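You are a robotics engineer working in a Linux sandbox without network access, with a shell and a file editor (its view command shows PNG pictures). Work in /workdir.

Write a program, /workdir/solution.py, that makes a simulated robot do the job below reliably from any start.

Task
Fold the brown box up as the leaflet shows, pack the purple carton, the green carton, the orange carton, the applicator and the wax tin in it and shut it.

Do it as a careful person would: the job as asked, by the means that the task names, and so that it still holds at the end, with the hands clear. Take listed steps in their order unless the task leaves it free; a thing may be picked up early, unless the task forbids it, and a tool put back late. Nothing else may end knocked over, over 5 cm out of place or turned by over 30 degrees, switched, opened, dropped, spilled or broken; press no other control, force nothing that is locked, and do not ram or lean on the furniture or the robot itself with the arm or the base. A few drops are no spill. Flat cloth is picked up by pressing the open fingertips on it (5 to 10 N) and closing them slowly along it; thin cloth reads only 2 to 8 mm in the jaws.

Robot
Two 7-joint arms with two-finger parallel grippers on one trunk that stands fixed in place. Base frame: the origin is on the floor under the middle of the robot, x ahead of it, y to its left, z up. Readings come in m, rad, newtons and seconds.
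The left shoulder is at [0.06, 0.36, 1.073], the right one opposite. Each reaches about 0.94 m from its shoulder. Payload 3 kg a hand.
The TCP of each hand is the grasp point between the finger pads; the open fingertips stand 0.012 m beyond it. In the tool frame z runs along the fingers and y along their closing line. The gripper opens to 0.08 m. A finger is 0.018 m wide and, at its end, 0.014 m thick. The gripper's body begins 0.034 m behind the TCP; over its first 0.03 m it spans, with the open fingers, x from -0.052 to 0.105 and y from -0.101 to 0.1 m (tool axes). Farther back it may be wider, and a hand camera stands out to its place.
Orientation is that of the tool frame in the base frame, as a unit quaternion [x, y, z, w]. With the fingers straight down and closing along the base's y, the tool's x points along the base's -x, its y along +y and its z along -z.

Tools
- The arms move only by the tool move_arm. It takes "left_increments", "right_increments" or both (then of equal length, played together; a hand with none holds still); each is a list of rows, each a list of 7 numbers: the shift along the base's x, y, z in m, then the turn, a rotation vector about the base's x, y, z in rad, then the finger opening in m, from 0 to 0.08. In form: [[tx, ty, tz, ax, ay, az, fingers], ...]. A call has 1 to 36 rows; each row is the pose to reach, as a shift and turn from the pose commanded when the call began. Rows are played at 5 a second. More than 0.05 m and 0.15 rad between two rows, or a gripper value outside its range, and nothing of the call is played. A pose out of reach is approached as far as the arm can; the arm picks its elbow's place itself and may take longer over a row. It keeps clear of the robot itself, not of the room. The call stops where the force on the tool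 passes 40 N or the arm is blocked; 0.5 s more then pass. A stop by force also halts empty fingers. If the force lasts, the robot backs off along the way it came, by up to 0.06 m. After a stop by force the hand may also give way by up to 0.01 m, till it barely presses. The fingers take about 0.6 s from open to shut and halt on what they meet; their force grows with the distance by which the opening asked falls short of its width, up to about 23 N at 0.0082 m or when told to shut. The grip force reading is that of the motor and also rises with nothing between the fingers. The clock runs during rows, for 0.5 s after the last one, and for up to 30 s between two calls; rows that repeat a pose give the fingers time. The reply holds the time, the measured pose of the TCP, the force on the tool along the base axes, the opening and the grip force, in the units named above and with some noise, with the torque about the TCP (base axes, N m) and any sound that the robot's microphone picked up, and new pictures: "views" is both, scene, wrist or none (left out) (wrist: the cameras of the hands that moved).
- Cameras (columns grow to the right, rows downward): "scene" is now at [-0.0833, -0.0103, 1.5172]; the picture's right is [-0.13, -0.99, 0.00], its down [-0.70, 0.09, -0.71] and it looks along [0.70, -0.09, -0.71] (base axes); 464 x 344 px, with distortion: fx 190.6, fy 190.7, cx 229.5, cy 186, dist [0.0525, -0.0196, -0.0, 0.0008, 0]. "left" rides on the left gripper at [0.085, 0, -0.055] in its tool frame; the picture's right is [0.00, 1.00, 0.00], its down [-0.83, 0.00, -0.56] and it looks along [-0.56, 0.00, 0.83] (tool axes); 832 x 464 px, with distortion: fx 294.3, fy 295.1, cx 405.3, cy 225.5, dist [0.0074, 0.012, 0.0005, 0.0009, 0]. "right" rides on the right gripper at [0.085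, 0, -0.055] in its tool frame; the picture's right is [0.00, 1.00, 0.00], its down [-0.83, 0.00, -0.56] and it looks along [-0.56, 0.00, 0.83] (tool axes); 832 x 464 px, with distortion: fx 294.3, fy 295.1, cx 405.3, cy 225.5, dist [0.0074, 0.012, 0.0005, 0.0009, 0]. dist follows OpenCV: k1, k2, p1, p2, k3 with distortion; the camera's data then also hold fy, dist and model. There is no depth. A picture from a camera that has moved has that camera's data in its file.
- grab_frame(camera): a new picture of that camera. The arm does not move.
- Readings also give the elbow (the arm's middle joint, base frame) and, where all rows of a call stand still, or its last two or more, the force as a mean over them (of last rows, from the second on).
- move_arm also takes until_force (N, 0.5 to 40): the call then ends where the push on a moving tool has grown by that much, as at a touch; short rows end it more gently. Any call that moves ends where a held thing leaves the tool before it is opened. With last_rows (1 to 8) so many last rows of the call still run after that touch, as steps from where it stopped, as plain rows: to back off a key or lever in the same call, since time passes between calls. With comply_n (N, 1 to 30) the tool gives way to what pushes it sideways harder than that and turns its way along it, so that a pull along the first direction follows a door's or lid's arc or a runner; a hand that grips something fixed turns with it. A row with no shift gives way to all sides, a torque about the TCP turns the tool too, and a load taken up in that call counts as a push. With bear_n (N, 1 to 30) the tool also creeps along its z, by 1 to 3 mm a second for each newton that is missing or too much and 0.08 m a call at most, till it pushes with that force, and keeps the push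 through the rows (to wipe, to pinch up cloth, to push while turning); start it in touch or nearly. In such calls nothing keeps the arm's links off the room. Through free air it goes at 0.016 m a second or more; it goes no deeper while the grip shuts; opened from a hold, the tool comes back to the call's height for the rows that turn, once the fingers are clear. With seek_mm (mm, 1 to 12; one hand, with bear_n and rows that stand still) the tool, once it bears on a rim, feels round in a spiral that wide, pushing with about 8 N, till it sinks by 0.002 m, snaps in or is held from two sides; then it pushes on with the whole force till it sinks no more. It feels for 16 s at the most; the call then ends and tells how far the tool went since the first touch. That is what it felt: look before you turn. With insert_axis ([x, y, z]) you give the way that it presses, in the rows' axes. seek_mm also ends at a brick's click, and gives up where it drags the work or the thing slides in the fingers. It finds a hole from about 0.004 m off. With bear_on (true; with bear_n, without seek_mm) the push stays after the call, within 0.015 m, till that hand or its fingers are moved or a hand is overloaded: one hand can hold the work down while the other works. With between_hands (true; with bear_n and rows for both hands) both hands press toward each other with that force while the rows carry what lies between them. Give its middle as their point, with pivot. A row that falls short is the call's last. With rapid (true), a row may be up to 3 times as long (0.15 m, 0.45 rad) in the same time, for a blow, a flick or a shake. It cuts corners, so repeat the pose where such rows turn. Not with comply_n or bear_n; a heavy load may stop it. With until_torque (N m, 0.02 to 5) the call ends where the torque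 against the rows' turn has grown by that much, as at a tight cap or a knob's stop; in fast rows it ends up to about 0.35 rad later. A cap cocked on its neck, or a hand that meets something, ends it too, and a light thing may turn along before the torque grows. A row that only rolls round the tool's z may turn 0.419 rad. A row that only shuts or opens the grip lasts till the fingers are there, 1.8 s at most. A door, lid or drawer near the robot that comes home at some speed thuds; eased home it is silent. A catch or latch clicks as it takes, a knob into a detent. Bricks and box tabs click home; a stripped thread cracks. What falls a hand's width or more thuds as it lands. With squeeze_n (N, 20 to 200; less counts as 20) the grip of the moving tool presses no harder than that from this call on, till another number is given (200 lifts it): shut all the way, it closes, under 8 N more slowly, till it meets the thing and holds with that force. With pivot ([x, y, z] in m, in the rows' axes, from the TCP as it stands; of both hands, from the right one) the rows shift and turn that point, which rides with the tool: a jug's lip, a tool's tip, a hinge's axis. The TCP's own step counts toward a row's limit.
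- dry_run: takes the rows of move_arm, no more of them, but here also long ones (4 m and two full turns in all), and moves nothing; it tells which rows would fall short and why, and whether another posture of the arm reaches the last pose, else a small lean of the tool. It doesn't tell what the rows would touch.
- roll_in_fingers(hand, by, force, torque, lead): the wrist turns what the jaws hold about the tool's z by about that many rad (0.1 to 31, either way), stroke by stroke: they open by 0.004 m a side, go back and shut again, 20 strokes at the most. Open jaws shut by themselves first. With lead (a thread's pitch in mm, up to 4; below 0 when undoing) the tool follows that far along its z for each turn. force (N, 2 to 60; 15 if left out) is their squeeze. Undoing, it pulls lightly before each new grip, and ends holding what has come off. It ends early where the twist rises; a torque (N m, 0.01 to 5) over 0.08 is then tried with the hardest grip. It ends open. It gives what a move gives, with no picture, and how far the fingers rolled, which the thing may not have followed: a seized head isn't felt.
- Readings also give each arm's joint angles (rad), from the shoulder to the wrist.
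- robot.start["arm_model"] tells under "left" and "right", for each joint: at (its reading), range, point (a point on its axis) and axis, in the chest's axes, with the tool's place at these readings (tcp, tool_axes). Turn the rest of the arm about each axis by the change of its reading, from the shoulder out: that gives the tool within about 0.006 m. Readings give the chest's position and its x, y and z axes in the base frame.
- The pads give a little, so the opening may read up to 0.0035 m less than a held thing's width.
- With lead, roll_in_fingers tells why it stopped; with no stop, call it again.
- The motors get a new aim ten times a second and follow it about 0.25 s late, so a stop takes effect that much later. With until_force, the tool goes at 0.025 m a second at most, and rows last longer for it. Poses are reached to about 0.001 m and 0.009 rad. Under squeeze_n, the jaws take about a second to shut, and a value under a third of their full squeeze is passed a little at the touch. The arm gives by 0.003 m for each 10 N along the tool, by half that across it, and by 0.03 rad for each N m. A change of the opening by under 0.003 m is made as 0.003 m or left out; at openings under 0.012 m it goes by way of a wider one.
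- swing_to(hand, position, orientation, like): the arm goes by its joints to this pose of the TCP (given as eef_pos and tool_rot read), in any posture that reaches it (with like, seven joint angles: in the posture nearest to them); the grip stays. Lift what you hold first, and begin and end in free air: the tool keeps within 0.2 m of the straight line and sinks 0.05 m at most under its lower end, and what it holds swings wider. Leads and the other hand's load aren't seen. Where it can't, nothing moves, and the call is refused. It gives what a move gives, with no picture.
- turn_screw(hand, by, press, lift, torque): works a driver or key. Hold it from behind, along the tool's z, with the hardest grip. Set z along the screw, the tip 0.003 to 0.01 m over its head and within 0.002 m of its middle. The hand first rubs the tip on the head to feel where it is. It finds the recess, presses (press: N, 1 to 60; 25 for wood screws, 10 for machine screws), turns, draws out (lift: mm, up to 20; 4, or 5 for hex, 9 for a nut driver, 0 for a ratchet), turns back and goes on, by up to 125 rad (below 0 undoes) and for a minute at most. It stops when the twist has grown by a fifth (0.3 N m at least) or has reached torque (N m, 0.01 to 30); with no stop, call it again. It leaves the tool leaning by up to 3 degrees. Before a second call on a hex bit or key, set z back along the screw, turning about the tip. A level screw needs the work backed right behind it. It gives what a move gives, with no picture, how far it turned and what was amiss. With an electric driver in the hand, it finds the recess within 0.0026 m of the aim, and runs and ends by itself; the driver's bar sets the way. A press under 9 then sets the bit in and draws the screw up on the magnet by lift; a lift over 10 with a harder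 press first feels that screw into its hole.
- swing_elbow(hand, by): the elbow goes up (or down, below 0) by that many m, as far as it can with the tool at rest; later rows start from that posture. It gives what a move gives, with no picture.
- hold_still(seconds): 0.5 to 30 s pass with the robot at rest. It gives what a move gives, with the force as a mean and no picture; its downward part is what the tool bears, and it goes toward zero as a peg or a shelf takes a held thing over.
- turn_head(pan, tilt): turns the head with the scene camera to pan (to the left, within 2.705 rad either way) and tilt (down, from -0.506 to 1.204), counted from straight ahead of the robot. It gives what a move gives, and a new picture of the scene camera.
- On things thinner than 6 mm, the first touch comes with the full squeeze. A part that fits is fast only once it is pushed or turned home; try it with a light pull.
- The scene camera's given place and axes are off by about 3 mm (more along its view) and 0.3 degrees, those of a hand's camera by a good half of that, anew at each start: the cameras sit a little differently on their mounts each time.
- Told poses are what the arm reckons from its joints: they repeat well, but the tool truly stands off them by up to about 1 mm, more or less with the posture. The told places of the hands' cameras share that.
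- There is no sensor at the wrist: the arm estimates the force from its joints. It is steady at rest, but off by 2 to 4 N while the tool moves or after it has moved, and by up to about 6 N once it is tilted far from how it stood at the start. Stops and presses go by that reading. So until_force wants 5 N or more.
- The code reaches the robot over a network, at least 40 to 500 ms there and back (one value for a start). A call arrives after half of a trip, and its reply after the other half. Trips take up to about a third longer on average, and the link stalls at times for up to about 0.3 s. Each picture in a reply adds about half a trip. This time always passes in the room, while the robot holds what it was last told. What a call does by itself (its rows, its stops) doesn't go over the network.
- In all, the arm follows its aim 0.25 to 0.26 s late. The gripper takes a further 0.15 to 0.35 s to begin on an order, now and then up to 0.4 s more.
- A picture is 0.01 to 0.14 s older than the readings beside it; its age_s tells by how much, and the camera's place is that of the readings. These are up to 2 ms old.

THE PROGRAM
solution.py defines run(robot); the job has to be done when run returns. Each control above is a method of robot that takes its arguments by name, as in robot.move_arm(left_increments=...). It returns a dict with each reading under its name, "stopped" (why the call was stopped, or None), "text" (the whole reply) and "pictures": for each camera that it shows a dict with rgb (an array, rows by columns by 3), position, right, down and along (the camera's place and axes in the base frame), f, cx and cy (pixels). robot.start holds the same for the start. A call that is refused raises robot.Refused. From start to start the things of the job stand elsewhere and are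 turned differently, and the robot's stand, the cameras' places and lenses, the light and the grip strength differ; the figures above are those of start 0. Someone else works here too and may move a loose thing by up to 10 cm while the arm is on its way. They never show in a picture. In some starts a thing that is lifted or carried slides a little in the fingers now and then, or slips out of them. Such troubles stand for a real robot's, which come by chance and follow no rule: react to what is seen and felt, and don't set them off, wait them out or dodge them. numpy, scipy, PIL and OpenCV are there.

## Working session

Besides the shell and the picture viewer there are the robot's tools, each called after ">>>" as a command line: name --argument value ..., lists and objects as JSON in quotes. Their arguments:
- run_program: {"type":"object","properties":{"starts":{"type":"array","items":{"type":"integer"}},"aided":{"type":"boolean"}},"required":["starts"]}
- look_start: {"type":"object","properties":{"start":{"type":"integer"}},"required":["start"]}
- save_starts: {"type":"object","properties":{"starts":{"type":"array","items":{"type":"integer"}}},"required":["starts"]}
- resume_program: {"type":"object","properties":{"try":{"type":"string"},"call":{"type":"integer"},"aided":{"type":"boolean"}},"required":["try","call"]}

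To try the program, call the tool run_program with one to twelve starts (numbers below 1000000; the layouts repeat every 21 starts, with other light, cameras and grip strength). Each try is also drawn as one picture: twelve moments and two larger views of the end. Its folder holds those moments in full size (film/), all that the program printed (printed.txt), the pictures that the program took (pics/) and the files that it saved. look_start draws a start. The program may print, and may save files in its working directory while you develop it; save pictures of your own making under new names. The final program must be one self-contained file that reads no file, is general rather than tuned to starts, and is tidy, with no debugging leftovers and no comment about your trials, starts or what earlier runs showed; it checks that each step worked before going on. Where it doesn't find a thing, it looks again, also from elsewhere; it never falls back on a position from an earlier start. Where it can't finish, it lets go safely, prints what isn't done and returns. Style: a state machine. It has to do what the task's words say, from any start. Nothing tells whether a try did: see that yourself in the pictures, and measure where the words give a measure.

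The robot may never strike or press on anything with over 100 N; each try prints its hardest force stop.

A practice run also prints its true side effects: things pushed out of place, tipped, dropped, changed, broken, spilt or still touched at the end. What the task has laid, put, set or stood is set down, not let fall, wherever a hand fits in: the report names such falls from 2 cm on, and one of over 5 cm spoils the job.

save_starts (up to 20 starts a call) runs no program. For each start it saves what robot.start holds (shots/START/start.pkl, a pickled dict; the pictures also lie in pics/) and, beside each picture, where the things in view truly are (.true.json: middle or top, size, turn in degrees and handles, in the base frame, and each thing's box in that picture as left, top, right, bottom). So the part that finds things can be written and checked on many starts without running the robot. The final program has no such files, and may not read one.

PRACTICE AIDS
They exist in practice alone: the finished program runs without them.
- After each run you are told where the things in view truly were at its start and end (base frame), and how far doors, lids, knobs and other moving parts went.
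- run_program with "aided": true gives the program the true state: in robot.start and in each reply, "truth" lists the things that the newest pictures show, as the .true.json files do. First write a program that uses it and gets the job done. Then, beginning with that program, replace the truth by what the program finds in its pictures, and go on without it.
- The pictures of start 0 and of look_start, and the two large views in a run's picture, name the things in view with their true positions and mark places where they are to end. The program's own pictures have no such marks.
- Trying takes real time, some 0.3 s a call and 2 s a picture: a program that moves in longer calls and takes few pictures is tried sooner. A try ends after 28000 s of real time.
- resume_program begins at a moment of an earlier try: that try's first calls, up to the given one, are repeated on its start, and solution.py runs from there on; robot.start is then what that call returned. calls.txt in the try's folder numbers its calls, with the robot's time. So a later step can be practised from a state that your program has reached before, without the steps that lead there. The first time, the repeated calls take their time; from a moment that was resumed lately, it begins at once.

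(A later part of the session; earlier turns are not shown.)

```bash
cd /workdir; cat src/a_geometry.py; cat src/c_eyes.py
```

```text
"""Folds a mailer box from its flat blank, packs five goods in it and shuts it.

The job is a state machine (class Job). Each state makes one move (class Hands), looks at the
outcome through the wrist cameras (class Eyes) and picks the next state from what it sees.

Places in the room are in metres. Places on the box are in millimetres, in its own axes: X points
to the side wall nearest the robot, Y to the lid, Z up. Angles are in degrees unless noted.
"""
import collections
import enum
import functools
import math
import re

import cv2
import numpy as np
from scipy.spatial.transform import Rotation as Rot

LEFT, RIGHT = 'left', 'right'
OTHER = {LEFT: RIGHT, RIGHT: LEFT}
UP = np.array([0.0, 0.0, 1.0])
TABLE = 0.74        # height of the table top
TIP = 0.012         # from the TCP to the fingertips
CARD = 3.0          # thickness of the card, mm
REACH = 0.712       # longest usable stretch of an arm
SHOULDER = {LEFT: np.array([0.06, 0.36, 1.073]), RIGHT: np.array([0.06, -0.36, 1.073])}
WRIST_MIDDLE = {LEFT: -1.45, RIGHT: 1.3}    # middle of each hand's range of turn, rad


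class Setback(Exception):
    """A move or a look went wrong; the state may be tried again."""


class GiveUp(Exception):
    """The job can't be finished."""


# ---------------------------------------------------------------------------- geometry

def sind(angle):
    return math.sin(math.radians(angle))


def cosd(angle):
    return math.cos(math.radians(angle))


def tand(angle):
    return math.tan(math.radians(angle))


def atand(y, x):
    return math.degrees(math.atan2(y, x))


def wrap(angle, period=2 * math.pi):
    return (angle + period / 2) % period - period / 2


def unit(v):
    return np.asarray(v, float) / np.linalg.norm(v)


def turn_about(axis, angle):
    return Rot.from_rotvec(np.asarray(axis, float) * math.radians(angle))


def tool_turn(fingers, camera):
    """Orientation with the fingers along one direction and the hand's camera towards another."""
    z = unit(fingers)
    y = unit(np.cross(z, camera))
    return Rot.from_matrix(np.column_stack([np.cross(y, z), y, z]))


def stretch(hand, tip, turn):
    """How far the arm must stretch to put its fingertips at this pose."""
    z = turn.apply(UP)
    span = tip - 0.219 * z - SHOULDER[hand]
    along = span @ z
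    return math.hypot(along, np.linalg.norm(span - along * z) - 0.088)


def hand_yaw(hand, turn):
    """The hand's turn about the vertical, unwrapped to the range of its wrist, rad."""
    back, z = turn.apply([-1, 0, 0]), turn.apply(UP)
    axis = np.cross(z, -UP)
    if np.linalg.norm(axis) > 1e-6:
        back = Rot.from_rotvec(unit(axis) * math.atan2(np.linalg.norm(axis), -z[2])).apply(back)
    return WRIST_MIDDLE[hand] + wrap(math.atan2(back[1], back[0]) - WRIST_MIDDLE[hand])


def leaned(pose, axis, angle, pivot=0.0):
    """The pose tilted about an axis through the point that lies pivot above the fingertips."""
    tilt = turn_about(axis, angle)
    return (pose[0] + UP * pivot - tilt.apply(UP * pivot), tilt * pose[1], *pose[2:])


def lean_needed(hand, poses, axis, pivot=0.0):
    """The least tilt that brings all these poses within reach."""
    for angle in range(40):
        if all(stretch(hand, *leaned(p, axis, angle, pivot)[:2]) <= REACH for p in poses):
            break
    return angle


# ---------------------------------------------------------------------------- the box

Panel = collections.namedtuple('Panel', 'parent hinge outward outline')


def mirrored(half):
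    return half + [(-x, y) for x, y in reversed(half)]


def blank_panels():
    """The panels as they lie in the flat blank. Each outline begins and ends at the hinge."""
    panels = {
        'base': Panel(None, (0, 0), (0, 0), mirrored([(101.5, -91.5), (101.5, 91.5)])),
        'front': Panel('base', (0, -91.5), (0, -1), mirrored([(103, -91.5), (103, -144.5)])),
        'ridge': Panel('front', (0, -144.5), (0, -1), mirrored([(98.6, -144.5), (98.6, -151.5)])),
        'inner': Panel('ridge', (0, -151.5), (0, -1), mirrored(
            [(97.6, -151.5), (97.6, -203), (75, -203), (75, -206), (40, -206), (40, -203)])),
        'back': Panel('base', (0, 91.5), (0, 1), mirrored([(103, 91.5), (103, 144.5)])),
        'lid': Panel('back', (0, 144.5), (0, 1), mirrored([(97, 144.5), (97, 317)])),
        'flap': Panel('lid', (0, 317), (0, 1), mirrored([(93, 317), (81, 362)])),
    }
    side = [(101.5, -88.5), (154.5, -88.5), (154.5, 88.5), (101.5, 88.5)]
    ear = [(104.2, 88.5), (104.2, 148.5), (142, 148.5), (152, 128.5), (152, 88.5)]
    wing = [(97, 151), (120, 163), (134, 182), (142, 208), (142, 298), (97, 310)]
    for name, sx in (('near', 1), ('far', -1)):
        panels[f'{name} side'] = Panel('base', (sx * 101.5, 0), (sx, 0), [(sx * x, y) for x, y in side])
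        panels[f'{name} wing'] = Panel('lid', (sx * 97, 255), (sx, 0), [(sx * x, y) for x, y in wing])
        for end, sy in (('front', -1), ('back', 1)):
            panels[f'{name} {end} ear'] = Panel(
                f'{name} side', (sx * 128, sy * 88.5), (0, sy), [(sx * x, sy * y) for x, y in ear])
    return panels


PANELS = blank_panels()
HINGED = list(PANELS)[1:]
SIDES = ['near side', 'far side']
FRONT_EARS = ['far front ear', 'near front ear']
BACK_EARS = ['near back ear', 'far back ear']
WINGS = ['near wing', 'far wing']


class Box:
    """Where the box stands and how far each panel is folded. The yaw is in rad."""

    def __init__(self, x, y, yaw, folds=None):
        self.origin = np.array([x, y, TABLE])
        self.yaw = yaw
        self.turn = Rot.from_euler('z', yaw)
        self.folds = dict(folds or dict.fromkeys(HINGED, 0.0))

    def point(self, x, y, z):
        return self.origin + self.turn.apply([x, y, z]) / 1000

    def way(self, x, y, z):
        return self.turn.apply([x, y, z])

    def local(self, point):
        return self.turn.inv().apply(np.asarray(point) - self.origin) * 1000

    def lid_point(self, back, lid, x, along, below=0.0):
        """A point of the lid, given the folds of the back wall and of the lid."""
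        slope = back + lid
        return self.point(x, 91.5 + 53 * cosd(back) + along * cosd(slope) - below * sind(slope),
                          1.5 + 53 * sind(back) + along * sind(slope) + below * cosd(slope))

    def top(self):
        """The height of the box's highest point."""
        frames = panel_frames(self.folds)
        return TABLE + max((np.array(PANELS[name].outline) @ turn[0, 2, :2] + shift[0, 2]).max()
                           for name, (turn, shift) in frames.items()) / 1000


def panel_frames(folds):
    """The turns and shifts that take each panel from the flat blank to the folded box.

    A fold may be an array of angles; all turns and shifts are stacks.
    """
    frames = {'base': (np.eye(3)[None], np.zeros((1, 3)))}
    for name in HINGED:
        panel = PANELS[name]
        pivot = np.array([*panel.hinge, CARD / 2])
        fold = Rot.from_rotvec(np.outer(np.radians(folds[name]), np.cross([*panel.outward, 0], UP))).as_matrix()
        turn, shift = frames[panel.parent]
        frames[name] = (turn @ fold, shift + (turn @ (pivot - fold @ pivot)[..., None])[..., 0])
    return frames


class Crease:
    """The upright plane across a crease that lies on the table: mm outward from it and mm up."""

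    WIDTH = {'near side': 53, 'far side': 53, 'near wing': 45, 'far wing': 45, 'flap': 45,
             'ridge': 58.5, 'front': 53}

    def __init__(self, box, name, x=0.0):
        panel = PANELS[name]
        self.origin = box.point(panel.hinge[0] + x, panel.hinge[1], 0)
        self.outward = box.way(*panel.outward, 0)
        self.along = box.way(abs(panel.outward[1]), abs(panel.outward[0]), 0)
        self.width = self.WIDTH[name]
        self.fold = box.folds[name] + (box.folds['inner'] if name == 'ridge' else 0)

    def point(self, out, up):
        return self.origin + (self.outward * out + UP * up) / 1000

    def local(self, point):
        return np.array([(point - self.origin) @ self.outward, point[2] - TABLE]) * 1000

    def turn(self, roll):
        """A hand that closes across the crease, its outer finger raised by the roll."""
        return tool_turn(sind(roll) * self.outward - cosd(roll) * UP, self.along)

    def stance(self, inset, roll, gap, height=CARD):
        """The pose whose inner finger stands so far inside the crease."""
        half = gap / 2 + 9
        return self.point(half * cosd(roll) - inset, height + half * sind(roll)), self.turn(roll)

    def edge_in_hand(self, inset, fold, roll):
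        """The panel's edge as seen from the inner fingertip: across the jaws and up the fingers."""
        out = inset + self.width * cosd(fold) + 1.5 * sind(fold)
        up = self.width * sind(fold) - 1.5 * cosd(fold) - 1.5
        return out * cosd(roll) + up * sind(roll), up * cosd(roll) - out * sind(roll)

    def gap_at(self, inset, fold, roll):
        """The opening at which the outer finger touches the panel."""
        if fold < 90 + roll:
            return self.edge_in_hand(inset, fold, roll)[0] - 9
        return (inset * sind(fold) + 1.5 + 1.5 * cosd(fold)) / sind(fold - roll) - 9

    def inset_for(self, roll):
        """The inset at which the outer finger of the open hand touches the panel's edge."""
        return (89 / cosd(roll) - self.width * cosd(self.fold) - 1.5 * sind(self.fold)
                - (self.width * sind(self.fold) - CARD) * tand(roll))


# ---------------------------------------------------------------------------- pictures

STEP, LINE = 0, 1       # the kinds of mark: a step in colour, a dark line
DIRECTIONS = 12


class View:
    """A picture with the pose of its camera. The mount is the camera's error: m and rad, in its own axes."""

    FOCUS = 0.27    # the mount's error turns the camera about the point this far ahead
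    FINGER = np.array([(0.34, 0.24), (0.64, 0.24), (1.3, 0.9), (0.55, 0.9), (0.34, 0.56)])

    def __init__(self, picture, mount=np.zeros(6)):
        self.told = np.array(picture['position'], float), np.array([picture[k] for k in ('right', 'down', 'along')], float)
        self.lens = np.array([[picture['f'], 0, picture['cx']], [0, picture['fy'], picture['cy']], [0, 0, 1]])
        self.rgb, inside = (cv2.undistort(image, self.lens, np.array(picture['dist'], float))
                            for image in (picture['rgb'], np.full(picture['rgb'].shape[:2], 255, np.uint8)))
        for side in (-1, 1):
            finger = self.FINGER * [side, 1] * self.lens.diagonal()[:2] + self.lens[:2, 2]
            cv2.fillPoly(inside, [finger.astype(np.int32)], 0)
        self.free = cv2.erode(inside, np.ones((9, 9)), borderValue=0) > 250
        self.remount(mount)

    def remount(self, mount):
        position, axes = self.told
        self.axes = Rot.from_rotvec(mount[3:]).as_matrix() @ axes
        self.position = position + mount[:3] @ axes + self.FOCUS * (axes[2] - self.axes[2])

    def project(self, points):
        seen = (points - self.position) @ (self.lens @ self.axes).T
        return seen[..., :2] / np.maximum(seen[..., 2:], 1e-3)

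    def from_above(self, xs, ys, z=TABLE):
        """The picture redrawn on a level plane: rows along x, columns along y."""
        grid = np.stack(np.broadcast_arrays(xs[:, None], ys[None, :], z), -1)
        pixels = self.project(grid).astype(np.float32)
        return cv2.remap(self.rgb, pixels[..., 0], pixels[..., 1], cv2.INTER_LINEAR)

    def marks(self):
        """How much each pixel looks like a mark, by kind and direction: sharp maps and spread ones."""
        log = np.log(self.rgb.astype(np.float32) + 12)
        hue, saturation, value = cv2.split(cv2.cvtColor(cv2.blur(self.rgb, (5, 5)), cv2.COLOR_RGB2HSV))
        brown = (self.free & (hue > 5) & (hue < 30) & (saturation > 35) & (value > 50))[::3, ::3]
        brown = brown if brown.sum() > 500 else self.free[::3, ::3]
        sharp, spread = np.zeros((2, 2, DIRECTIONS, *self.free.shape), np.float32)
        x, y = np.meshgrid(np.arange(-12, 13), np.arange(-12, 13))
        for k in range(DIRECTIONS):
            c, s = cosd(180 * k / DIRECTIONS), sind(180 * k / DIRECTIONS)
            along, across = x * c + y * s, y * c - x * s

            def bell(width, length=P_LEN):
                weights = np.exp(-0.5 * (across / width) ** 2 - 0.5 * (along / length) ** 2).astype(np.float32)
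                return weights / weights.sum()

            steps = cv2.filter2D(log, -1, across * (bell(P_W1) / P_W1 ** 2 - P_DOG * bell(2.2) / 2.2 ** 2))
            usual = steps[::3, ::3][brown]
            size = np.linalg.norm(usual, axis=1)
            noise = np.linalg.cholesky(np.cov(usual[size < np.percentile(size, 90)].T) + np.eye(3) * P_FLOOR ** 2)
            step = (cv2.transform(steps, np.linalg.inv(noise)) ** 2).sum(2) / P_K ** 2
            line = np.maximum(cv2.filter2D(log[..., 1], -1, bell(P_L2) - bell(P_L1)), 0) ** 2 / P_LK ** 2
            for kind, strength in ((STEP, step), (LINE, line)):
                mark = strength ** P_POW
                mark = np.log1p(np.minimum(strength, P_CAP)) if P_LOG else mark / (1 + mark)
                sharp[kind, k] = (mark - cv2.filter2D(mark, -1, bell(4.5, 2))) * self.free
                wide = cv2.dilate(sharp[kind, k], np.ones((5, 5)))
                spread[kind, k] = (wide - cv2.blur(wide, (25, 25))) * self.free
        return sharp, spread

    def match(self, points, tangents, kinds, spread=False):
        """How well marks at these places in the room fit the picture."""
        pixels = self.project(points)
        run = self.project(points + 0.002 * tangents) - pixels
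        direction = np.rint(np.arctan2(run[..., 1], run[..., 0]) * DIRECTIONS / math.pi) % DIRECTIONS
        height, width = self.free.shape
        rows = np.clip(pixels[..., 1], 0, height - 1) + (kinds * DIRECTIONS + direction) * height
        maps = self.marks[spread].reshape(-1, width)
        return cv2.remap(maps, *(np.atleast_2d(a).astype(np.float32) for a in (pixels[..., 0], rows)), cv2.INTER_LINEAR)

    def shows(self, points):
        column, row = np.moveaxis(np.clip(self.project(points), 0, np.array(self.free.shape[::-1]) - 1).astype(int), -1, 0)
        return self.free[row, column]


P_LEN, P_W1, P_DOG, P_FLOOR, P_K, P_L1, P_L2, P_LK, P_POW, P_CAP, P_LOG = 5, 0.8, 0.7, 0.0004, 3.0, 1.6, 4.0, 0.012, 1, 30, 1


# ---------------------------------------------------------------------------- the box in the pictures

Marks = collections.namedtuple('Marks', 'points tangents kinds shown')


def pieces(start, end):
    """The middles and directions of short pieces of a line in the flat blank."""
    run = np.subtract(end, start)
    count = max(1, round(np.linalg.norm(run) / 13))
    shares = (np.arange(count) + 0.5) / count
    return [(*(start + share * run), *unit(run)) for share in shares if np.linalg.norm(run) > 6]


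def blank_lines():
    """For each panel, the pieces of its cut edges, of its crease and of its slots."""
    lines = {}
    for name, panel in PANELS.items():
        children = [child.outline for child in PANELS.values() if child.parent == name]
        cuts = []
        for start, end in zip(panel.outline, panel.outline[1:]):
            for piece in pieces(start, end):
                inside = (cv2.pointPolygonTest(np.float32(child), piece[:2], True) for child in children)
                if name != 'base' and max(inside, default=-9) < -1:
                    cuts.append(piece)
        crease = pieces(panel.outline[-1], panel.outline[0]) if panel.parent else []
        slots = pieces((38, -85.3), (75, -85.3)) + pieces((-38, -85.3), (-75, -85.3)) if name == 'base' else []
        lines[name] = [np.array(found).reshape(-1, 4) for found in (cuts, crease, slots)]
    return lines


LINES = blank_lines()


def hidden(points, eye, frames):
    """Which of the points lie behind a panel, seen from the eye."""
    behind = np.zeros(points.shape[:2], bool)
    for name, (turn, shift) in frames.items():
        source, target = ((p - shift[:, None]) @ turn - [0, 0, CARD / 2] for p in (eye, points))
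        share = target[..., 2:] / (target[..., 2:] - source[..., 2:] + 1e-9)
        hit = (target + share * (source - target))[..., :2]
        corners = cv2.convexHull(np.float32(PANELS[name].outline))[:, 0]
        inward = (np.roll(corners, -1, 0) - corners) @ [[0, 1], [-1, 0]]
        within = (hit @ inward.T > (corners * inward).sum(1)).all(-1)
        behind |= within & (share[..., 0] > 0) & (share[..., 0] < 1) & (np.abs(target[..., 2]) > 2.2)
    return behind


def box_marks(folds, names, eye):
    """The marks that these panels leave in a picture taken from the eye, all in the box's axes."""
    frames, parts = panel_frames(folds), []
    count = max(np.size(fold) for fold in folds.values())

    def add(lines, height, kind, shown, inward=0.0):
        flat = np.column_stack([lines[:, :2], np.full(len(lines), height)]) - inward
        points = np.broadcast_to(flat @ np.swapaxes(turn, 1, 2) + shift[:, None], (count, len(lines), 3))
        tangents = np.broadcast_to(lines[:, 2:] @ np.swapaxes(turn, 1, 2)[:, :2], points.shape)
        parts.append((points, tangents, np.full(points.shape[:2], kind), np.broadcast_to(shown, points.shape[:2])))

    for name in names:
        (turn, shift), (cuts, crease, slots), panel = frames[name], LINES[name], PANELS[name]
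        source = (eye - shift[:, None]) @ turn
        inner_face = source[..., 2] > CARD / 2
        middle = np.mean(panel.outline, 0)
        normals = cuts[:, [3, 2]] * [1, -1]
        normals *= np.sign(((cuts[:, :2] - middle) * normals).sum(1, keepdims=True))
        sight = source - np.column_stack([cuts[:, :2], np.zeros(len(cuts))])
        cut_face = (sight[..., :2] * normals).sum(-1) > 0.3 * np.linalg.norm(sight, axis=-1)
        add(cuts, CARD, STEP, inner_face | cut_face)
        add(cuts, 0, STEP, ~inner_face | cut_face)
        add(slots, CARD - 1, LINE, inner_face)
        if panel.parent:
            fold = np.reshape(folds[name], (-1, 1))
            corner = np.tan(np.radians(np.minimum(fold, 100) / 2))[..., None] * CARD / 2 * [*panel.outward, 0]
            add(crease, CARD, LINE, inner_face, -corner)
            add(crease, CARD, STEP, inner_face & (fold > 25), -corner)
            add(crease, 0, STEP, ~inner_face & (fold > 25), corner / 2)
    points, tangents, kinds, shown = (np.concatenate(part, 1) for part in zip(*parts))
    return Marks(points, tangents, kinds, shown & ~hidden(points, eye, frames))


def family(*names):
    """These panels and all that hang on them."""
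    found = list(names)
    for name in HINGED:
        if PANELS[name].parent in found and name not in found:
            found.append(name)
    return found


def climb(score, start, spans, rounds=4):
    """Raises the score by scanning one coordinate after the other, over ever shorter spans."""
    best = np.array(start, float)
    for shrink in 0.55 ** np.arange(rounds):
        for step in np.diag(spans) * shrink / 5:
            best = max((best + k * step for k in (0, -1, 1, -2, 2, -3, 3, -4, 4, -5, 5)), key=score)
    return best


class BoxFit:
    """Lays the box over some views until its edges and creases lie on those in the pictures."""

    def __init__(self, views, box):
        self.views, self.box = views, Box(*box.origin[:2], box.yaw, box.folds)

    def pose(self):
        return np.array([*self.box.origin[:2], self.box.yaw])

    def shown_marks(self, names, every=1):
        found = [box_marks(self.box.folds, names, self.box.local(view.position)) for view in self.views]
        return [[part[marks.shown][::every] for part in marks[:3]] for marks in found]

    def matches(self, marks, poses, spread=False):
        """For each pose (x, y, yaw) of the box, the match of each mark."""
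        poses = np.atleast_2d(poses)
        turns = Rot.from_euler('z', -poses[:, 2:]).as_matrix()
        origins = np.column_stack([poses[:, :2], np.full(len(poses), TABLE)])[:, None]
        return np.hstack([view.match(points @ turns / 1000 + origins, tangents @ turns, kinds, spread)
                          for view, (points, tangents, kinds) in zip(self.views, marks)])

    def search(self, names, reach, swing):
        """Tries all poses within reach (m) and swing of the present one."""
        shifts = np.arange(-reach, reach + 0.001, 0.004)
        grid = np.stack(np.meshgrid(shifts, shifts, [0.0]), -1).reshape(-1, 3) + self.pose()
        marks, peaks = self.shown_marks(names, 3), []
        for turn in np.radians(np.arange(-swing, swing + 0.1, 1.5)):
            scores = self.matches(marks, grid + [0, 0, turn], True).sum(1)
            peaks += [(scores[k], *(grid[k] + [0, 0, turn])) for k in np.argsort(scores)[-2:]]
        marks = self.shown_marks(names)

        def score(pose):
            return self.matches(marks, pose).sum()

        best = max((climb(score, peak[1:], [0.004, 0.004, 0.018]) for peak in sorted(peaks)[-5:]), key=score)
        self.box = Box(*best, self.box.folds)

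    def polish(self):
        marks = self.shown_marks(PANELS)
        best = climb(lambda pose: self.matches(marks, pose).sum(), self.pose(), [0.001, 0.001, 0.005], 3)
        self.box = Box(*best, self.box.folds)

    def calibrate(self, mount):
        """Fits the camera's mount together with the pose, and gives the mount."""
        marks = self.shown_marks(PANELS)

        def score(values):
            for view in self.views:
                view.remount(values[3:])
            return self.matches(marks, values[:3]).sum() - ((values[3:] / 0.003) ** 2).sum()

        best = np.concatenate([self.pose(), mount])
        for _ in range(2):
            best = climb(score, best, [0.004, 0.004, 0.012] + [0.005] * 3 + [0.006] * 3, 5)
        score(best)
        self.box = Box(*best[:3], self.box.folds)
        return best[3:]

    def scan(self, ranges, stiffness=0.0):
        """Tries all combinations of the folds in these ranges (least, most, step)."""
        grids = np.meshgrid(*(np.arange(least, most + step / 2, step) for least, most, step in ranges.values()))
        tried = dict(zip(ranges, (grid.ravel() for grid in grids)))
        scores = -stiffness * sum(np.abs(folds - self.box.folds[name]) for name, folds in tried.items())
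        for view in self.views:
            marks = box_marks({**self.box.folds, **tried}, family(*ranges), self.box.local(view.position))
            turn = self.box.turn.as_matrix().T
            match = view.match(marks.points @ turn / 1000 + self.box.origin, marks.tangents @ turn, marks.kinds)
            scores = scores + (match * marks.shown).sum(1)
        self.box.folds.update({name: float(folds[np.argmax(scores)]) for name, folds in tried.items()})
        return tried, scores

    def quality(self, names):
        """The mean match of the marks that these panels should leave in the pictures."""
        marks = self.shown_marks(names)
        seen = sum(view.shows(self.box.origin + self.box.turn.apply(points) / 1000).sum()
                   for view, (points, _, _) in zip(self.views, marks) if len(points))
        return self.matches(marks, self.pose()).sum() / (seen + 10)
```

```bash
cd /workdir; cat src/b_arms.py; cat src/d_hands.py
```

```text
# ---------------------------------------------------------------------------- the arms

class Arms:
    """Moves the fingertips along waypoints (tip, turn[, opening in mm]) and keeps the readings."""

    TRAVEL_HEIGHT = 0.87

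    def __init__(self, robot):
        self.robot = robot
        self.reply = robot.start
        self.clicks = 0
        self.opening = {h: min(80.0, self.gap(h)) for h in (LEFT, RIGHT)}
        self.aim = {h: self.pose(h) for h in (LEFT, RIGHT)}

    def pose(self, hand):
        turn = Rot.from_quat(self.reply[hand + '_tool_rot'])
        return np.array(self.reply[hand + '_eef_pos']) + turn.apply(UP * TIP), turn

    def tip(self, hand):
        return self.pose(hand)[0]

    def force(self, hand):
        return np.array(self.reply[hand + '_force'])

    def gap(self, hand):
        return 1000 * self.reply[hand + '_opening']

    def grip(self, hand):
        return self.reply[hand + '_gripper_force']

    def sync(self, hand):
        self.aim[hand] = self.pose(hand)

    @staticmethod
    def increments(start, poses):
        """The rows of move_arm that lead from start through the poses."""
        tcp = start[0] - start[1].apply(UP * TIP)
        return [[*(tip - turn.apply(UP * TIP) - tcp), *(turn * start[1].inv()).as_rotvec(), gap / 1000]
                for tip, turn, gap in poses]

    def call(self, rows, **options):
        """One move_arm. Tells whether it ran to its end."""
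        rows = {h + '_increments': np.array(r, float).tolist() for h, r in rows.items()}
        try:
            self.reply = self.robot.move_arm(**rows, views='none', **options)
        except self.robot.Refused as refusal:
            raise Setback(f'a move was refused: {refusal}') from refusal
        self.clicks += self.reply['text'].count('click')
        return not self.reply['stopped']

    def interpolate(self, hand, waypoints, step):
        """Poses close enough for rows, turning the way round that the wrist allows."""
        (tip0, turn0), gap = self.aim[hand], self.opening[hand]
        poses = []
        for tip, turn, *opening in waypoints:
            gap = opening[0] if opening else gap
            yaw0, yaw = hand_yaw(hand, turn0), hand_yaw(hand, turn)
            lean0, lean = turn0 * Rot.from_euler('z', yaw0), turn * Rot.from_euler('z', yaw)
            tilt = (lean * lean0.inv()).as_rotvec()
            rows = max(np.linalg.norm(tip - tip0) / step, (np.linalg.norm(tilt) + abs(yaw - yaw0)) / 0.13)
            for s in np.linspace(0, 1, max(1, math.ceil(rows - 1e-6)) + 1)[1:]:
                between = Rot.from_rotvec(tilt * s) * lean0 * Rot.from_euler('z', -yaw0 - (yaw - yaw0) * s)
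                poses.append((tip0 + (tip - tip0) * s, between, gap))
            tip0, turn0 = tip, turn
        return poses

    def follow(self, waypoints, step=0.04, laden=False, **options):
        """Plays the waypoints of one or both hands. Tells whether the hands got there.

        Card that slips off a finger stops a call too; only a laden hand stays stopped then.
        """
        paths = {h: self.interpolate(h, w, step) for h, w in waypoints.items()}
        count = max(len(path) for path in paths.values())
        for path in paths.values():
            path += [path[-1]] * (count - len(path))
        first = 0
        while first < count:
            end = first + 1
            while end < min(count, first + 36) and all(
                    (path[end][1] * self.aim[h][1].inv()).magnitude() < 2.8 for h, path in paths.items()):
                end += 1
            done = self.call({h: self.increments(self.aim[h], path[first:end]) for h, path in paths.items()},
                             **options)
            if not done and not laden and 'held thing' in self.reply['stopped']:
                first = min(end - 1, first + int(re.search(r'row (\d+)', self.reply['stopped'])[1]) - 1)
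                for hand in paths:
                    self.sync(hand)
                continue
            for hand, path in paths.items():
                self.aim[hand], self.opening[hand] = path[end - 1][:2], path[end - 1][2]
            if not (done and all(self.arrived(hand) for hand in paths)):
                for hand in paths:
                    self.sync(hand)
                return False
            first = end
        return True

    def arrived(self, hand):
        (tip, turn), (aim, aim_turn) = self.pose(hand), self.aim[hand]
        give = 0.006 + 0.0007 * np.linalg.norm(self.force(hand))
        return np.linalg.norm(tip - aim) < give and (turn * aim_turn.inv()).magnitude() < 0.08

    def move(self, hand, *waypoints, **options):
        return self.follow({hand: waypoints}, **options)

    def must(self, hand, *waypoints, **options):
        if not self.move(hand, *waypoints, **options):
            raise Setback(f"the {hand} hand did not arrive ({self.reply['stopped'] or 'out of reach'})")
        return True

    def shift(self, hand, by, *opening, **options):
        tip, turn = self.aim[hand]
        return self.move(hand, (tip + by, turn, *opening), **options)

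    def set_jaws(self, hand, opening):
        return self.shift(hand, np.zeros(3), opening)

    def rows(self, hand, rows, **options):
        """Plays rows that count from the pose last commanded, as moves in contact need."""
        done = self.call({hand: rows}, **options)
        self.sync(hand)
        self.opening[hand] = 1000 * rows[-1][6]
        return done

    def nudge(self, hand, shifts, **options):
        return self.rows(hand, [[*by, 0, 0, 0, self.opening[hand] / 1000] for by in shifts], **options)

    def route(self, hand, tip, turn, opening, height=TRAVEL_HEIGHT):
        """Waypoints up, across and down."""
        self.sync(hand)
        here, here_turn = self.aim[hand]
        rise = [(np.array([*here[:2], height]), here_turn)] if here[2] < height - 0.005 else []
        return rise + [(np.array([*tip[:2], max(height, tip[2])]), turn, opening), (tip, turn)]

    def travel(self, hand, tip, turn, opening, height=TRAVEL_HEIGHT):
        self.must(hand, *self.route(hand, tip, turn, opening, height))

    def park(self, hand):
        """Takes the hand up and out to its own side, clear of the other arm and of the view."""
        aside = np.array([0, 1.0 if hand == LEFT else -1.0, 0])
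        place = np.array([0.48, 0.40 if hand == LEFT else -0.60, 1.0])
        for last in (False, True):
            self.sync(hand)
            tip, turn = self.aim[hand]
            if np.linalg.norm(tip - place) < 0.01:
                return
            risen = np.array([*tip[:2], max(tip[2], 0.86)])
            away = risen + 0.3 * (place - risen)
            if not (self.must if last else self.move)(hand, (risen, turn), (away, turn), (place, tool_turn(-UP, aside), 80)):
                self.shift(OTHER[hand], 0.05 * (UP - aside))

    def wait(self, seconds):
        self.reply = self.robot.hold_still(seconds=seconds)

    def picture(self, camera):
        return self.robot.grab_frame(camera=camera)['pictures'][camera]


# ---------------------------------------------------------------------------- folding moves

def widest_roll(gap):
    """The roll at which the palm of a hand standing on its inner finger nears the table."""
    overhang = 94 - gap / 2
    return math.degrees(math.acos(4 / math.hypot(46, overhang))) - atand(overhang, 46)


def plan_bend(crease, most, overhang):
    """The inset and the (roll, gap, opening asked) rows that bend a panel by rolling and closing."""
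    fold = crease.fold
    for roll in np.arange(-20 if overhang else -1 if fold < 9 else 0.5, 26):
        inset = crease.inset_for(roll)
        hooked = crease.edge_in_hand(inset, fold, roll)[1]
        if hooked < 23:
            break
    asked = 76.9 if overhang or fold >= 22 else 74 if fold < 9 else 75.4
    gap, rows = 80, [(roll, 79, asked)] * 3
    while roll + 2.5 < widest_roll(gap) - 1 and fold < most:
        roll += 2.5
        while crease.edge_in_hand(inset, fold, roll)[1] < hooked and fold < 90 + roll:
            fold += 0.25
        gap = crease.gap_at(inset, fold, roll)
        asked = gap - 3 if gap <= asked - 0.05 else asked
        rows.append((roll, gap - 1, asked))
    if hooked > 18:
        while fold < min(most, 104 + roll) and gap > 17:
            gap -= 3.05
            roll = min(roll, widest_roll(gap - 2))
            while crease.gap_at(inset, fold, roll) > gap and fold < most:
                fold += 0.25
            rows.append((roll, gap - 1, gap - 3))
        rows += plan_tip_push(inset, fold, most, roll, gap, rows[-1][2], 5)
    return inset, rows[0][0], rows


def plan_overfold(crease, most):
    """The same for a standing panel that is to be pushed over and down."""
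    for first_roll in range(24, 0, -1):
        inset = crease.inset_for(first_roll)
        if crease.edge_in_hand(inset, crease.fold, first_roll)[1] > 20:
            break
    fold, roll, gap, rows = crease.fold, first_roll, 80, []
    while fold < 90 + roll:
        gap -= 3.05
        roll = min(roll + 2, widest_roll(gap - 2) - 1)
        while crease.gap_at(inset, fold, roll) > gap and fold < most:
            fold += 0.25
        rows.append((roll, gap - 1, gap - 2))
    return inset, first_roll, rows + plan_tip_push(inset, fold, most, roll, gap, gap - 2, 4)


def plan_tip_push(inset, fold, most, roll, gap, asked, step):
    """Rows in which the outer fingertip follows one spot of the panel over the crease."""
    radius, rows = (gap + 9) * sind(roll) / sind(fold), []
    while fold < most:
        fold = min(most, fold + step)
        out = inset + radius * cosd(fold) + 1.5 * sind(fold)
        up = radius * sind(fold) - 1.5 * cosd(fold) - 1.5
        gap = math.hypot(out, up) - 9
        asked = gap - 2 if gap <= asked - 1.05 else asked
        rows.append((atand(up, out), gap, asked))
    return rows


Hold = collections.namedtuple('Hold', 'hand spot camera opening lean')
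FRONT_HOLD = Hold(LEFT, (65, -155), (1, 0), 66, 0)
HOLDS = {'near side': Hold(RIGHT, (-40, 20), (-1, 0), 80, 0), 'far side': FRONT_HOLD,
         'near back ear': FRONT_HOLD, 'far back ear': FRONT_HOLD,
         'far front ear': Hold(LEFT, (68, -188), (0, -1), 30, 14),
         'near front ear': Hold(RIGHT, (0, 170), (0, 1), 80, 0)}


class Hands:
    """The moves that fold the box. Each starts and ends with the fingers clear of the card."""

    SINK = 0.45     # mm that an arm's aim must sink for each newton of push
    SWAY = 0.1      # mm that a pressing fingertip strays forward for each newton
    DENT = 0.45     # mm that the card gives under a touch
    DWELL = 5       # s for which a fold is held; it then keeps 0.6 of its angle

    def __init__(self, arms):
        self.arms = arms
        self.holder = LEFT

    # ---- one finger holds the sheet down, the other folds the panel beyond the crease

    def roll_of(self, crease):
        return math.degrees(math.asin(self.arms.pose(RIGHT)[1].apply(UP) @ crease.outward))

    def height_of(self, crease, across):
        """The height of the point that lies across mm outward of the right fingertips' middle."""
        return crease.local(self.arms.tip(RIGHT))[1] + across * sind(self.roll_of(crease))

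    def press_down(self, crease, roll, gap, height, force, extra_roll):
        """Sinks the inner finger onto the sheet until it pushes with about that force."""
        shares = np.minimum(1, np.arange(1, 9) / 7)
        extra_roll += 0.07 * force - 0.5 * crease.outward[0]
        bottom = CARD - self.SINK * force
        poses = [(*crease.stance(s, roll + s * extra_roll, gap, height + s * (bottom - height)), gap) for s in shares]
        rows = np.array(self.arms.increments(crease.stance(0, roll, gap, height), poses))
        rows[:, 0] -= self.SWAY * force * shares / 1000
        return self.arms.rows(RIGHT, rows)

    def pry(self, crease):
        """Cracks a flat crease: the outer finger pinches the panel's edge and rolls it up."""
        arms, inset, force = self.arms, 9, 19
        gap = crease.width + inset - 9
        roll = -math.degrees(3.9 / (gap + 9))
        arms.travel(RIGHT, *crease.stance(inset + 16, roll, gap, 14), gap)
        arms.move(RIGHT, crease.stance(inset + 16, roll, gap, 2), step=0.001, until_force=5)
        table = self.height_of(crease, gap / 2 + 9) - CARD + self.DENT
        arms.must(RIGHT, crease.stance(inset + 16, roll, gap, table + 10), crease.stance(inset - 5, roll, gap, table + 10),
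                  crease.stance(inset - 5, roll, gap, table + 5.6), step=0.006)
        arms.move(RIGHT, crease.stance(inset + 2, roll, gap, table + 5.1), step=0.002)
        if self.press_down(crease, roll, gap, CARD + 1.2, force, 0.6) and self.level(crease, gap, table, force):
            asked = gap
            for squeeze in (4.8, 3.1, 3.1):
                asked -= squeeze
                if not arms.rows(RIGHT, [[*(-0.0005 * crease.outward), 0, 0, 0, asked / 1000]] * 3) or arms.grip(RIGHT) > 6:
                    break
            gap = arms.gap(RIGHT)
            poses = [(*crease.stance(r * inset / 520, r, gap - min(3, r / 10) * inset / 26), asked)
                     for r in np.linspace(1.25, widest_roll(gap) + 3.5, 14)]
            if not arms.reply['stopped']:
                arms.rows(RIGHT, arms.increments(crease.stance(0, 0, gap), poses))
        self.step_off(crease)

    def level(self, crease, gap, table, force):
        """Trims roll and push until the outer finger just grazes the table."""
        for _ in range(3):
            roll, lack = self.roll_of(crease), force - self.arms.force(RIGHT)[2]
            high = self.height_of(crease, gap / 2) - table - 0.1
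            if abs(high) < 0.2 and abs(lack) < 4:
                break
            poses = [(*crease.stance(0, roll - s * math.degrees(high / (gap + 9)), gap, CARD - 0.4 * lack * s), gap)
                     for s in (0.33, 0.67, 1)]
            if not self.arms.rows(RIGHT, self.arms.increments(crease.stance(0, roll, gap), poses)):
                return False
        return True

    def bend(self, crease, most, overhang=False):
        """Bends a panel whose edge is off the table, up to the given fold."""
        self.stroke(crease, *plan_bend(crease, most, overhang), force=20)

    def overfold(self, crease, most):
        """Folds a standing panel nearly flat onto the sheet, so that it stays upright."""
        self.stroke(crease, *plan_overfold(crease, most), force=18)

    def stroke(self, crease, inset, roll, rows, force):
        arms = self.arms
        tip, turn = crease.stance(inset - 4, roll, 80, 4.8)
        arms.must(RIGHT, *arms.route(RIGHT, tip - turn.apply(UP * 0.035), turn, 80), (tip - turn.apply(UP * 0.006), turn))
        arms.move(RIGHT, (tip, turn), crease.stance(inset + 1.5, roll, 80, 4.8), step=0.002)
        going = self.press_down(crease, roll, 80, self.height_of(crease, -49), force, 0)
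        for _ in range(2):
            lack = force - arms.force(RIGHT)[2]
            if going and abs(lack) >= 3:
< truncated lines 319-362 >
...eps pressing."""
        arms, force, hand, camera = self.arms, 18, hold.hand, box.way(*hold.camera, 0)
        turn = tool_turn(-UP * cosd(hold.lean) - camera * sind(hold.lean), camera)
        arms.travel(hand, box.point(*hold.spot, 14), turn, hold.opening)
        arms.must(hand, (box.point(*hold.spot, 4.5 + 9 * sind(hold.lean)), turn), step=0.003)
        push = np.array([-self.SWAY * force, 0, -1.5 - 0.42 * force]) / 1000
        arms.nudge(hand, [push * s for s in np.linspace(0.125, 1, 8)])
        self.keep_pressing(hand, force)

    def press_back_ears(self, box):
        """The right palm bears on the back ears, which keeps the sides upright and the box still."""
        turn = tool_turn(-UP, box.way(0, 1, 0))
        self.arms.travel(RIGHT, box.point(0, 117, 18), turn, 30)
        self.arms.move(RIGHT, (box.point(0, 117, 0), turn), step=0.002)
        self.keep_pressing(RIGHT, 16)

    def keep_pressing(self, hand, force):
        self.holder = hand
        if not self.arms.nudge(hand, [np.zeros(3)] * 4, bear_n=force, bear_on=True):
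            raise Setback(f'the {hand} hand could not hold the box down')

    def stop_pressing(self, hand):
        self.arms.nudge(hand, [UP * z for z in (0.005, 0.012, 0.04, 0.08)])

    def grip_near_side(self, box, y, pitch):
        arms, turn = self.arms, tool_turn(box.way(0, sind(pitch), -cosd(pitch)), box.way(0, -1, 0))
        tip, self.holder = box.point(101.5, y, 8 + pitch), LEFT
        arms.travel(LEFT, tip - turn.apply(UP * 0.05), turn, 30)
        arms.must(LEFT, (tip, turn), step=0.02)
        arms.set_jaws(LEFT, 0)
        arms.shift(LEFT, -UP * 0.0015)

    def release_near_side(self):
        tip, turn = self.arms.aim[LEFT]
        self.arms.must(LEFT, *[(tip + UP * 0.0015, turn, 30)] * 3, (tip - turn.apply(UP * 0.05), turn), step=0.02)

    # ---- the sides

    def push_side(self, hand, box, side, most):
        """Closed fingers fold a side wall over, so far that it springs back to upright."""
        arms, crease, lean = self.arms, Crease(box, side), 24 if hand == LEFT else 0
        turn = tool_turn(-sind(lean) * crease.outward - cosd(lean) * UP, crease.outward)

        def pushing(fold, clear=0.0):
            radius, down = (np.interp(fold + lean, [85, 95], ends) for ends in ([53, 44], [9, 0]))
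            out = radius * cosd(fold) + 1.5 * sind(fold) + 9 * cosd(lean) - down * sind(lean)
            up = 1.5 + radius * sind(fold) - 1.5 * cosd(fold) - 9 * sind(lean) - down * cosd(lean)
            return crease.point(out + clear, max(up, 12)) + box.way(0, -0.062, 0), turn

        folds = np.linspace(crease.fold, most, 30)
        path, axis = [pushing(crease.fold, 12), *map(pushing, folds)], turn.apply([1, 0, 0])
        sway = np.clip(lean_needed(hand, path, axis), 17, 20) if hand == LEFT else 0
        beside, *path = (leaned(pose, axis, sway) for pose in path)
        arms.travel(hand, *beside, 0, height=0.85)
        arms.move(hand, *path)
        arms.wait(self.DWELL)
        reached = folds[np.argmin([np.linalg.norm(arms.tip(hand) - tip) for tip, _ in path])]
        back = [leaned(pushing(fold), axis, sway) for fold in np.linspace(reached, 0.6 * reached - 20, 7)[1:]]
        arms.must(hand, *back, (back[-1][0] + crease.outward * 0.008 + UP * 0.02, back[-1][1]))

    # ---- the ears

    def sweep_ear(self, hand, box, ear, most):
        """The outer finger folds the ear in while the inner one keeps the side wall from tipping."""
        arms, (sx, sy) = self.arms, np.sign(PANELS[ear].hinge)
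        side, camera = box.folds[PANELS[ear].parent], -1 if ear == 'far front ear' else 1

        def pose(x, y, swing):
            turn = tool_turn(-UP, box.way(camera * cosd(swing), -camera * sx * sy * sind(swing), 0))
            upright, axis = (box.point(sx * x, sy * y, 16), turn), box.way(0, 1, 0)
            return leaned(upright, axis, lean_needed(hand, [upright], axis, 0.028), 0.028)

        def backed(swing):
            return pose(85 + 8 * min(1, (42 - swing) / 25) + 47 * sind(swing), 38 + 47 * cosd(swing), swing)

        def pushing(fold, clear=0.0):
            off = 9 * abs(cosd(fold)) + 7 * abs(sind(fold)) + 1.5 + clear
            x = 101.5 + 20 * cosd(side + 6 * cosd(fold)) - 42 * sind(fold) + off * cosd(fold)
            return pose(x, 41.5 + 42 * cosd(fold) + off * sind(fold), 0)

        arms.travel(hand, *backed(42), 80, height=0.85)
        arms.must(hand, *map(backed, np.linspace(42, -8, 14)), *map(pushing, np.linspace(52, most, 13)))
        arms.wait(self.DWELL)
        rest = 0.6 * most - 10
        tip, turn = pushing(rest, 4)
        arms.must(hand, *map(pushing, np.linspace(most - 15, rest, 4)), (tip, turn), (tip + UP * 0.09, turn))

    def tuck_ear(self, box, ear):
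        """Closed fingers fold a back ear on, until it stays out of the back wall's way."""
        sx, turn = np.sign(PANELS[ear].hinge[0]), tool_turn(-UP, box.way(0, 1, 0))

        def pushing(fold, z=30):
            off = 14 * abs(cosd(fold)) + 9 * abs(sind(fold)) + 1.5
            x, y = 101.5 - 38 * sind(fold) + off * cosd(fold), 88.5 + 38 * cosd(fold) + off * sind(fold)
            return box.point(sx * x, y, z), turn

        start = box.folds[ear] - 18
        self.arms.travel(RIGHT, *pushing(start), 0, height=0.84)
        self.arms.must(RIGHT, *map(pushing, np.linspace(start, 146, 18)))
        self.arms.wait(self.DWELL)
        self.arms.must(RIGHT, *map(pushing, np.linspace(134, 76, 6)), pushing(76, 85))

    # ---- the front wall

    FRONT_X = 45    # where along the front wall the left hand works

    def pull_front(self, box):
        """Cracks the front wall's crease by pulling at the standing inner wall."""
        arms, crease = self.arms, Crease(box, 'front', self.FRONT_X)
        slope = sum(box.folds[name] for name in ('front', 'ridge', 'inner'))

        def grip_at(fold, slope, along=39):
            return (crease.point(53 * cosd(fold) + along * cosd(slope), 1.5 + 53 * sind(fold) + along * sind(slope)),
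                    crease.turn(slope - 90))

        pull = [grip_at(f, np.interp(f, [crease.fold, max(50, crease.fold + 10)], [slope, 100]))
                for f in np.linspace(crease.fold, 80, 20)]
        pull += [grip_at(f, 68 + 0.4 * f) for f in np.linspace(70, 42, 4)]
        path = [grip_at(crease.fold, slope, 85), *pull, grip_at(42, 84.8, 85)]
        lean = lean_needed(LEFT, path, box.way(0, 1, 0))
        above, *pull, away = (leaned(pose, box.way(0, 1, 0), lean) for pose in path)
        arms.travel(LEFT, *above, 40, height=0.88)
        arms.must(LEFT, pull[0], step=0.02)
        arms.set_jaws(LEFT, 0)
        arms.move(LEFT, *pull[1:])
        arms.must(LEFT, *[(*arms.aim[LEFT], 40)] * 3, away)

    def roll_front(self, box):
        """Stands the front wall up, rolls the inner wall over the ears and pinches its tabs home.

        Tells whether the tabs were heard to click into their slots.
        """
        arms, crease, axis = self.arms, Crease(box, 'front', self.FRONT_X), box.way(0, 1, 0)
        slope = sum(box.folds[name] for name in ('front', 'ridge', 'inner'))

        def inner_at(out, up, roll, gap):
            return crease.point(out + gap / 2 * cosd(roll), up + gap / 2 * sind(roll)), crease.turn(roll), gap

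        def outer_at(roll, gap, asked):
            return crease.point(2 - gap / 2 * cosd(roll), 14 - gap / 2 * sind(roll)), crease.turn(roll), asked

        def pushing(fold, slope, roll, gap):
            back = 14 * np.clip((190 + roll - slope) / 20, 0, 1)
            return inner_at(53 * cosd(fold) + 34 * cosd(slope) + 1.5 * sind(slope) + back * cosd(roll),
                            1.5 + 53 * sind(fold) + 34 * sind(slope) - 1.5 * cosd(slope) + back * sind(roll), roll, gap)

        over = [pushing(crease.fold + (85 - crease.fold) * s, slope + (125 - slope) * s, -22 - 20 * s, 50)
                for s in np.linspace(0, 1, 8)]
        over += [pushing(86, 140, -42, 56), pushing(88, 155, -42, 52)]
        over += [inner_at(*p) for p in ((-34, 62, -40, 48), (-36, 54, -36, 46), (-35, 46, -28, 41), (-31, 36, -15, 34),
                                        (-25, 29, -5, 27), (-19, 25, 0, 21))]
        wide, pinched, wrung = outer_at(8, 24, 24), outer_at(8, 15, 0), outer_at(-14, 12, 0)
        lean = lean_needed(LEFT, [*over, wide, pinched, wrung], axis, 0.04)
        *over, wide, pinched, wrung = (leaned(p, axis, lean, 0.04) for p in (*over, wide, pinched, wrung))
        clicks = arms.clicks
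        if crease.fold > 80:
            arms.travel(LEFT, wide[0] - wide[1].apply(UP * 0.07), wide[1], 60)
            arms.must(LEFT, (*wide[:2], 60), step=0.008)
        else:
            self.press_back_ears(box)
            arms.travel(LEFT, over[0][0] + crease.outward * 0.012, *over[0][1:], height=0.89)
            arms.must(LEFT, *over, step=0.005)
            self.stop_pressing(RIGHT)
        arms.move(LEFT, wide, step=0.003)
        for _ in range(8):
            for pose, step in ((pinched, 0.003), (wrung, 0.001), (wide, 0.003)):
                arms.move(LEFT, pose, step=step)
            if arms.clicks > clicks:
                break
        arms.set_jaws(LEFT, 40)
        arms.shift(LEFT, -arms.aim[LEFT][1].apply(UP * 0.08))
        return arms.clicks > clicks

    def press_ridge(self, box):
        """Presses the tabs to the bottom of their slots. Gives the ridge's height, mm."""
        turn = tool_turn(-UP, box.way(1, 0, 0))
        self.arms.travel(RIGHT, box.point(0, -76, 66), turn, 0)
        self.arms.move(RIGHT, (box.point(0, -76, 45), turn), step=0.001)
        height = box.local(self.arms.tip(RIGHT))[2]
        self.arms.must(RIGHT, (box.point(0, -76, 90), turn), step=0.01)
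        return height

    # ---- the back wall and the lid

    def lift_lid(self, box):
        """Cracks the back wall's crease by lifting the lid at its flap."""
        arms, flap = self.arms, box.folds['flap']

        def grip_at(fold, along=20):
            slope = fold + flap
            return (box.lid_point(fold, 0, -35, 172.5 + along * cosd(flap), along * sind(flap)),
                    tool_turn(box.way(0, -cosd(slope), -sind(slope)), box.way(-1, 0, 0)))

        arms.travel(RIGHT, *grip_at(box.folds['back'], 70), 30)
        arms.must(RIGHT, grip_at(box.folds['back']), step=0.02)
        arms.set_jaws(RIGHT, 0)
        arms.move(RIGHT, *map(grip_at, np.linspace(box.folds['back'], 60, 20)[1:]))
        arms.move(RIGHT, *map(grip_at, np.linspace(52, 16, 6)))
        arms.must(RIGHT, *[(*arms.aim[RIGHT], 30)] * 3, grip_at(16, 70))

    @staticmethod
    def behind_lid(box, slope, x, gap):
        """Fingers that push the lid up from behind."""
        pitch = np.clip((75 - slope) * 0.35, 0, 18)
        turn = tool_turn(box.way(0, -sind(pitch), -cosd(pitch)), box.way(0, 1, 0))
        if slope < 90:
            return box.lid_point(slope, 0, x, 174, -1.5) + turn.apply([0.009, 0, 0.014]), turn, gap
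        return box.lid_point(90, slope - 90, x, 160, -1.5) + turn.apply([0.009, 0, 0]), turn, gap

    def get_behind_lid(self, box, x, gap):
        slope = box.folds['back'] + box.folds['lid']
        tip, turn, _ = self.behind_lid(box, slope, x, gap)
        self.arms.travel(RIGHT, tip + box.way(0, 0.015, -0.004), turn, gap, height=max(0.95, tip[2] + 0.06))
        return slope

    def raise_back(self, box):
        """Pushes the back wall upright once; the lid then rests high enough to be shut later."""
        slope = self.get_behind_lid(box, 0, 60)
        self.arms.move(RIGHT, *(self.behind_lid(box, s, 0, 60) for s in np.linspace(slope, 100, 26)))
        tip, turn, _ = self.behind_lid(box, 42, 0, 60)
        tip += box.way(0, 0.015, 0)
        self.arms.must(RIGHT, *(self.behind_lid(box, s, 0, 60) for s in np.linspace(100, 42, 10)),
                       (tip, turn), (tip + UP * 0.09, turn))

    @staticmethod
    def astride_lid(box, slope, x):
        """The right hand with one fingertip on the lid and the other's corner at x, by the far wing."""
        gap, gape = 66, 180 - slope
        dy = min(31.5 / max(sind(gape), 0.01), gap * cosd(20)) * np.clip((slope - 92) / 28, 0, 1)
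        dx = math.sqrt(gap ** 2 - dy ** 2)
        along = np.interp(slope, [90, 120], [160, 150 - dy * cosd(gape)])
        flank = np.array([dy, -dx, 0]) / gap
        middle = np.array([-dx, -dy, 0]) / 2 - 9 * flank
        return (box.lid_point(90, slope - 90, x + dx, along, -1.5) + box.way(*middle) / 1000,
                tool_turn(-UP, box.way(*-flank)), gap)

    @staticmethod
    def beside_wing(box, slope, x):
        """The slanted left fingers with their tips' edge at x, by the near wing."""
        turn = tool_turn(box.way(-sind(55), 0, -cosd(55)), UP)
        return box.lid_point(90, slope - 90, x, 145, 28) - turn.apply([0.009, 0, 0]), turn, 0

    def shut_lid(self, box):
        """Swings the lid over, squeezes both wings in between the sides and pushes the lid home."""
        arms = self.arms

        def both(slopes, xs):
            steps = list(np.broadcast(slopes, xs))
            return arms.follow({RIGHT: [self.astride_lid(box, s, -x) for s, x in steps],
                                LEFT: [self.beside_wing(box, s, x) for s, x in steps]})

        self.grip_near_side(box, -55, 24)
        slope = self.get_behind_lid(box, -95, 66)
        arms.must(RIGHT, *(self.behind_lid(box, s, -95, 66) for s in np.linspace(slope, 89.9, 14)),
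                  *(self.astride_lid(box, s, -130) for s in np.linspace(92, 128, 13)))
        self.release_near_side()
        tip, turn = arms.aim[LEFT]
        beside, slanted, _ = self.beside_wing(box, 128, 160)
        arms.must(LEFT, (tip + box.way(0.06, -0.02, 0.01), turn, 0), (beside + box.way(0.01, -0.02, -0.01), slanted),
                  (beside, slanted), self.beside_wing(box, 128, 130))
        self.note('ready')
        both(128, np.linspace(130, 94, 10))
        self.note('squeezed')
        both(np.linspace(130, 153, 12), 94)
        self.note('down')
        both(153, np.linspace(94, 116, 5))
        self.note('let go')
        for slopes in np.linspace(154.5, 180, 18).reshape(3, 6):
            if not arms.move(RIGHT, *(self.astride_lid(box, s, -116) for s in slopes)) or arms.force(RIGHT)[2] > 12:
                break
        self.note('home')
        arms.shift(RIGHT, UP * 0.03, step=0.005)
        arms.shift(LEFT, box.way(0.05, 0, 0.03))
        arms.shift(RIGHT, UP * 0.1)

    def retreat(self):
        """Lets go of whatever the hands touch and takes them up."""
        arms = self.arms
        for hand in (OTHER[self.holder], self.holder):
            if arms.tip(hand)[2] < TABLE + 0.24:
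                arms.nudge(hand, [UP * 0.002, UP * 0.004])
                tip, turn = arms.pose(hand)
                opening = min(80, arms.gap(hand) + 16)
                back = tip - turn.apply(UP * 0.04)
                arms.move(hand, *[(tip, turn, opening)] * 3, (back, turn), (back + UP * 0.06, turn), step=0.015)

    def note(self, tag):
        pass
```

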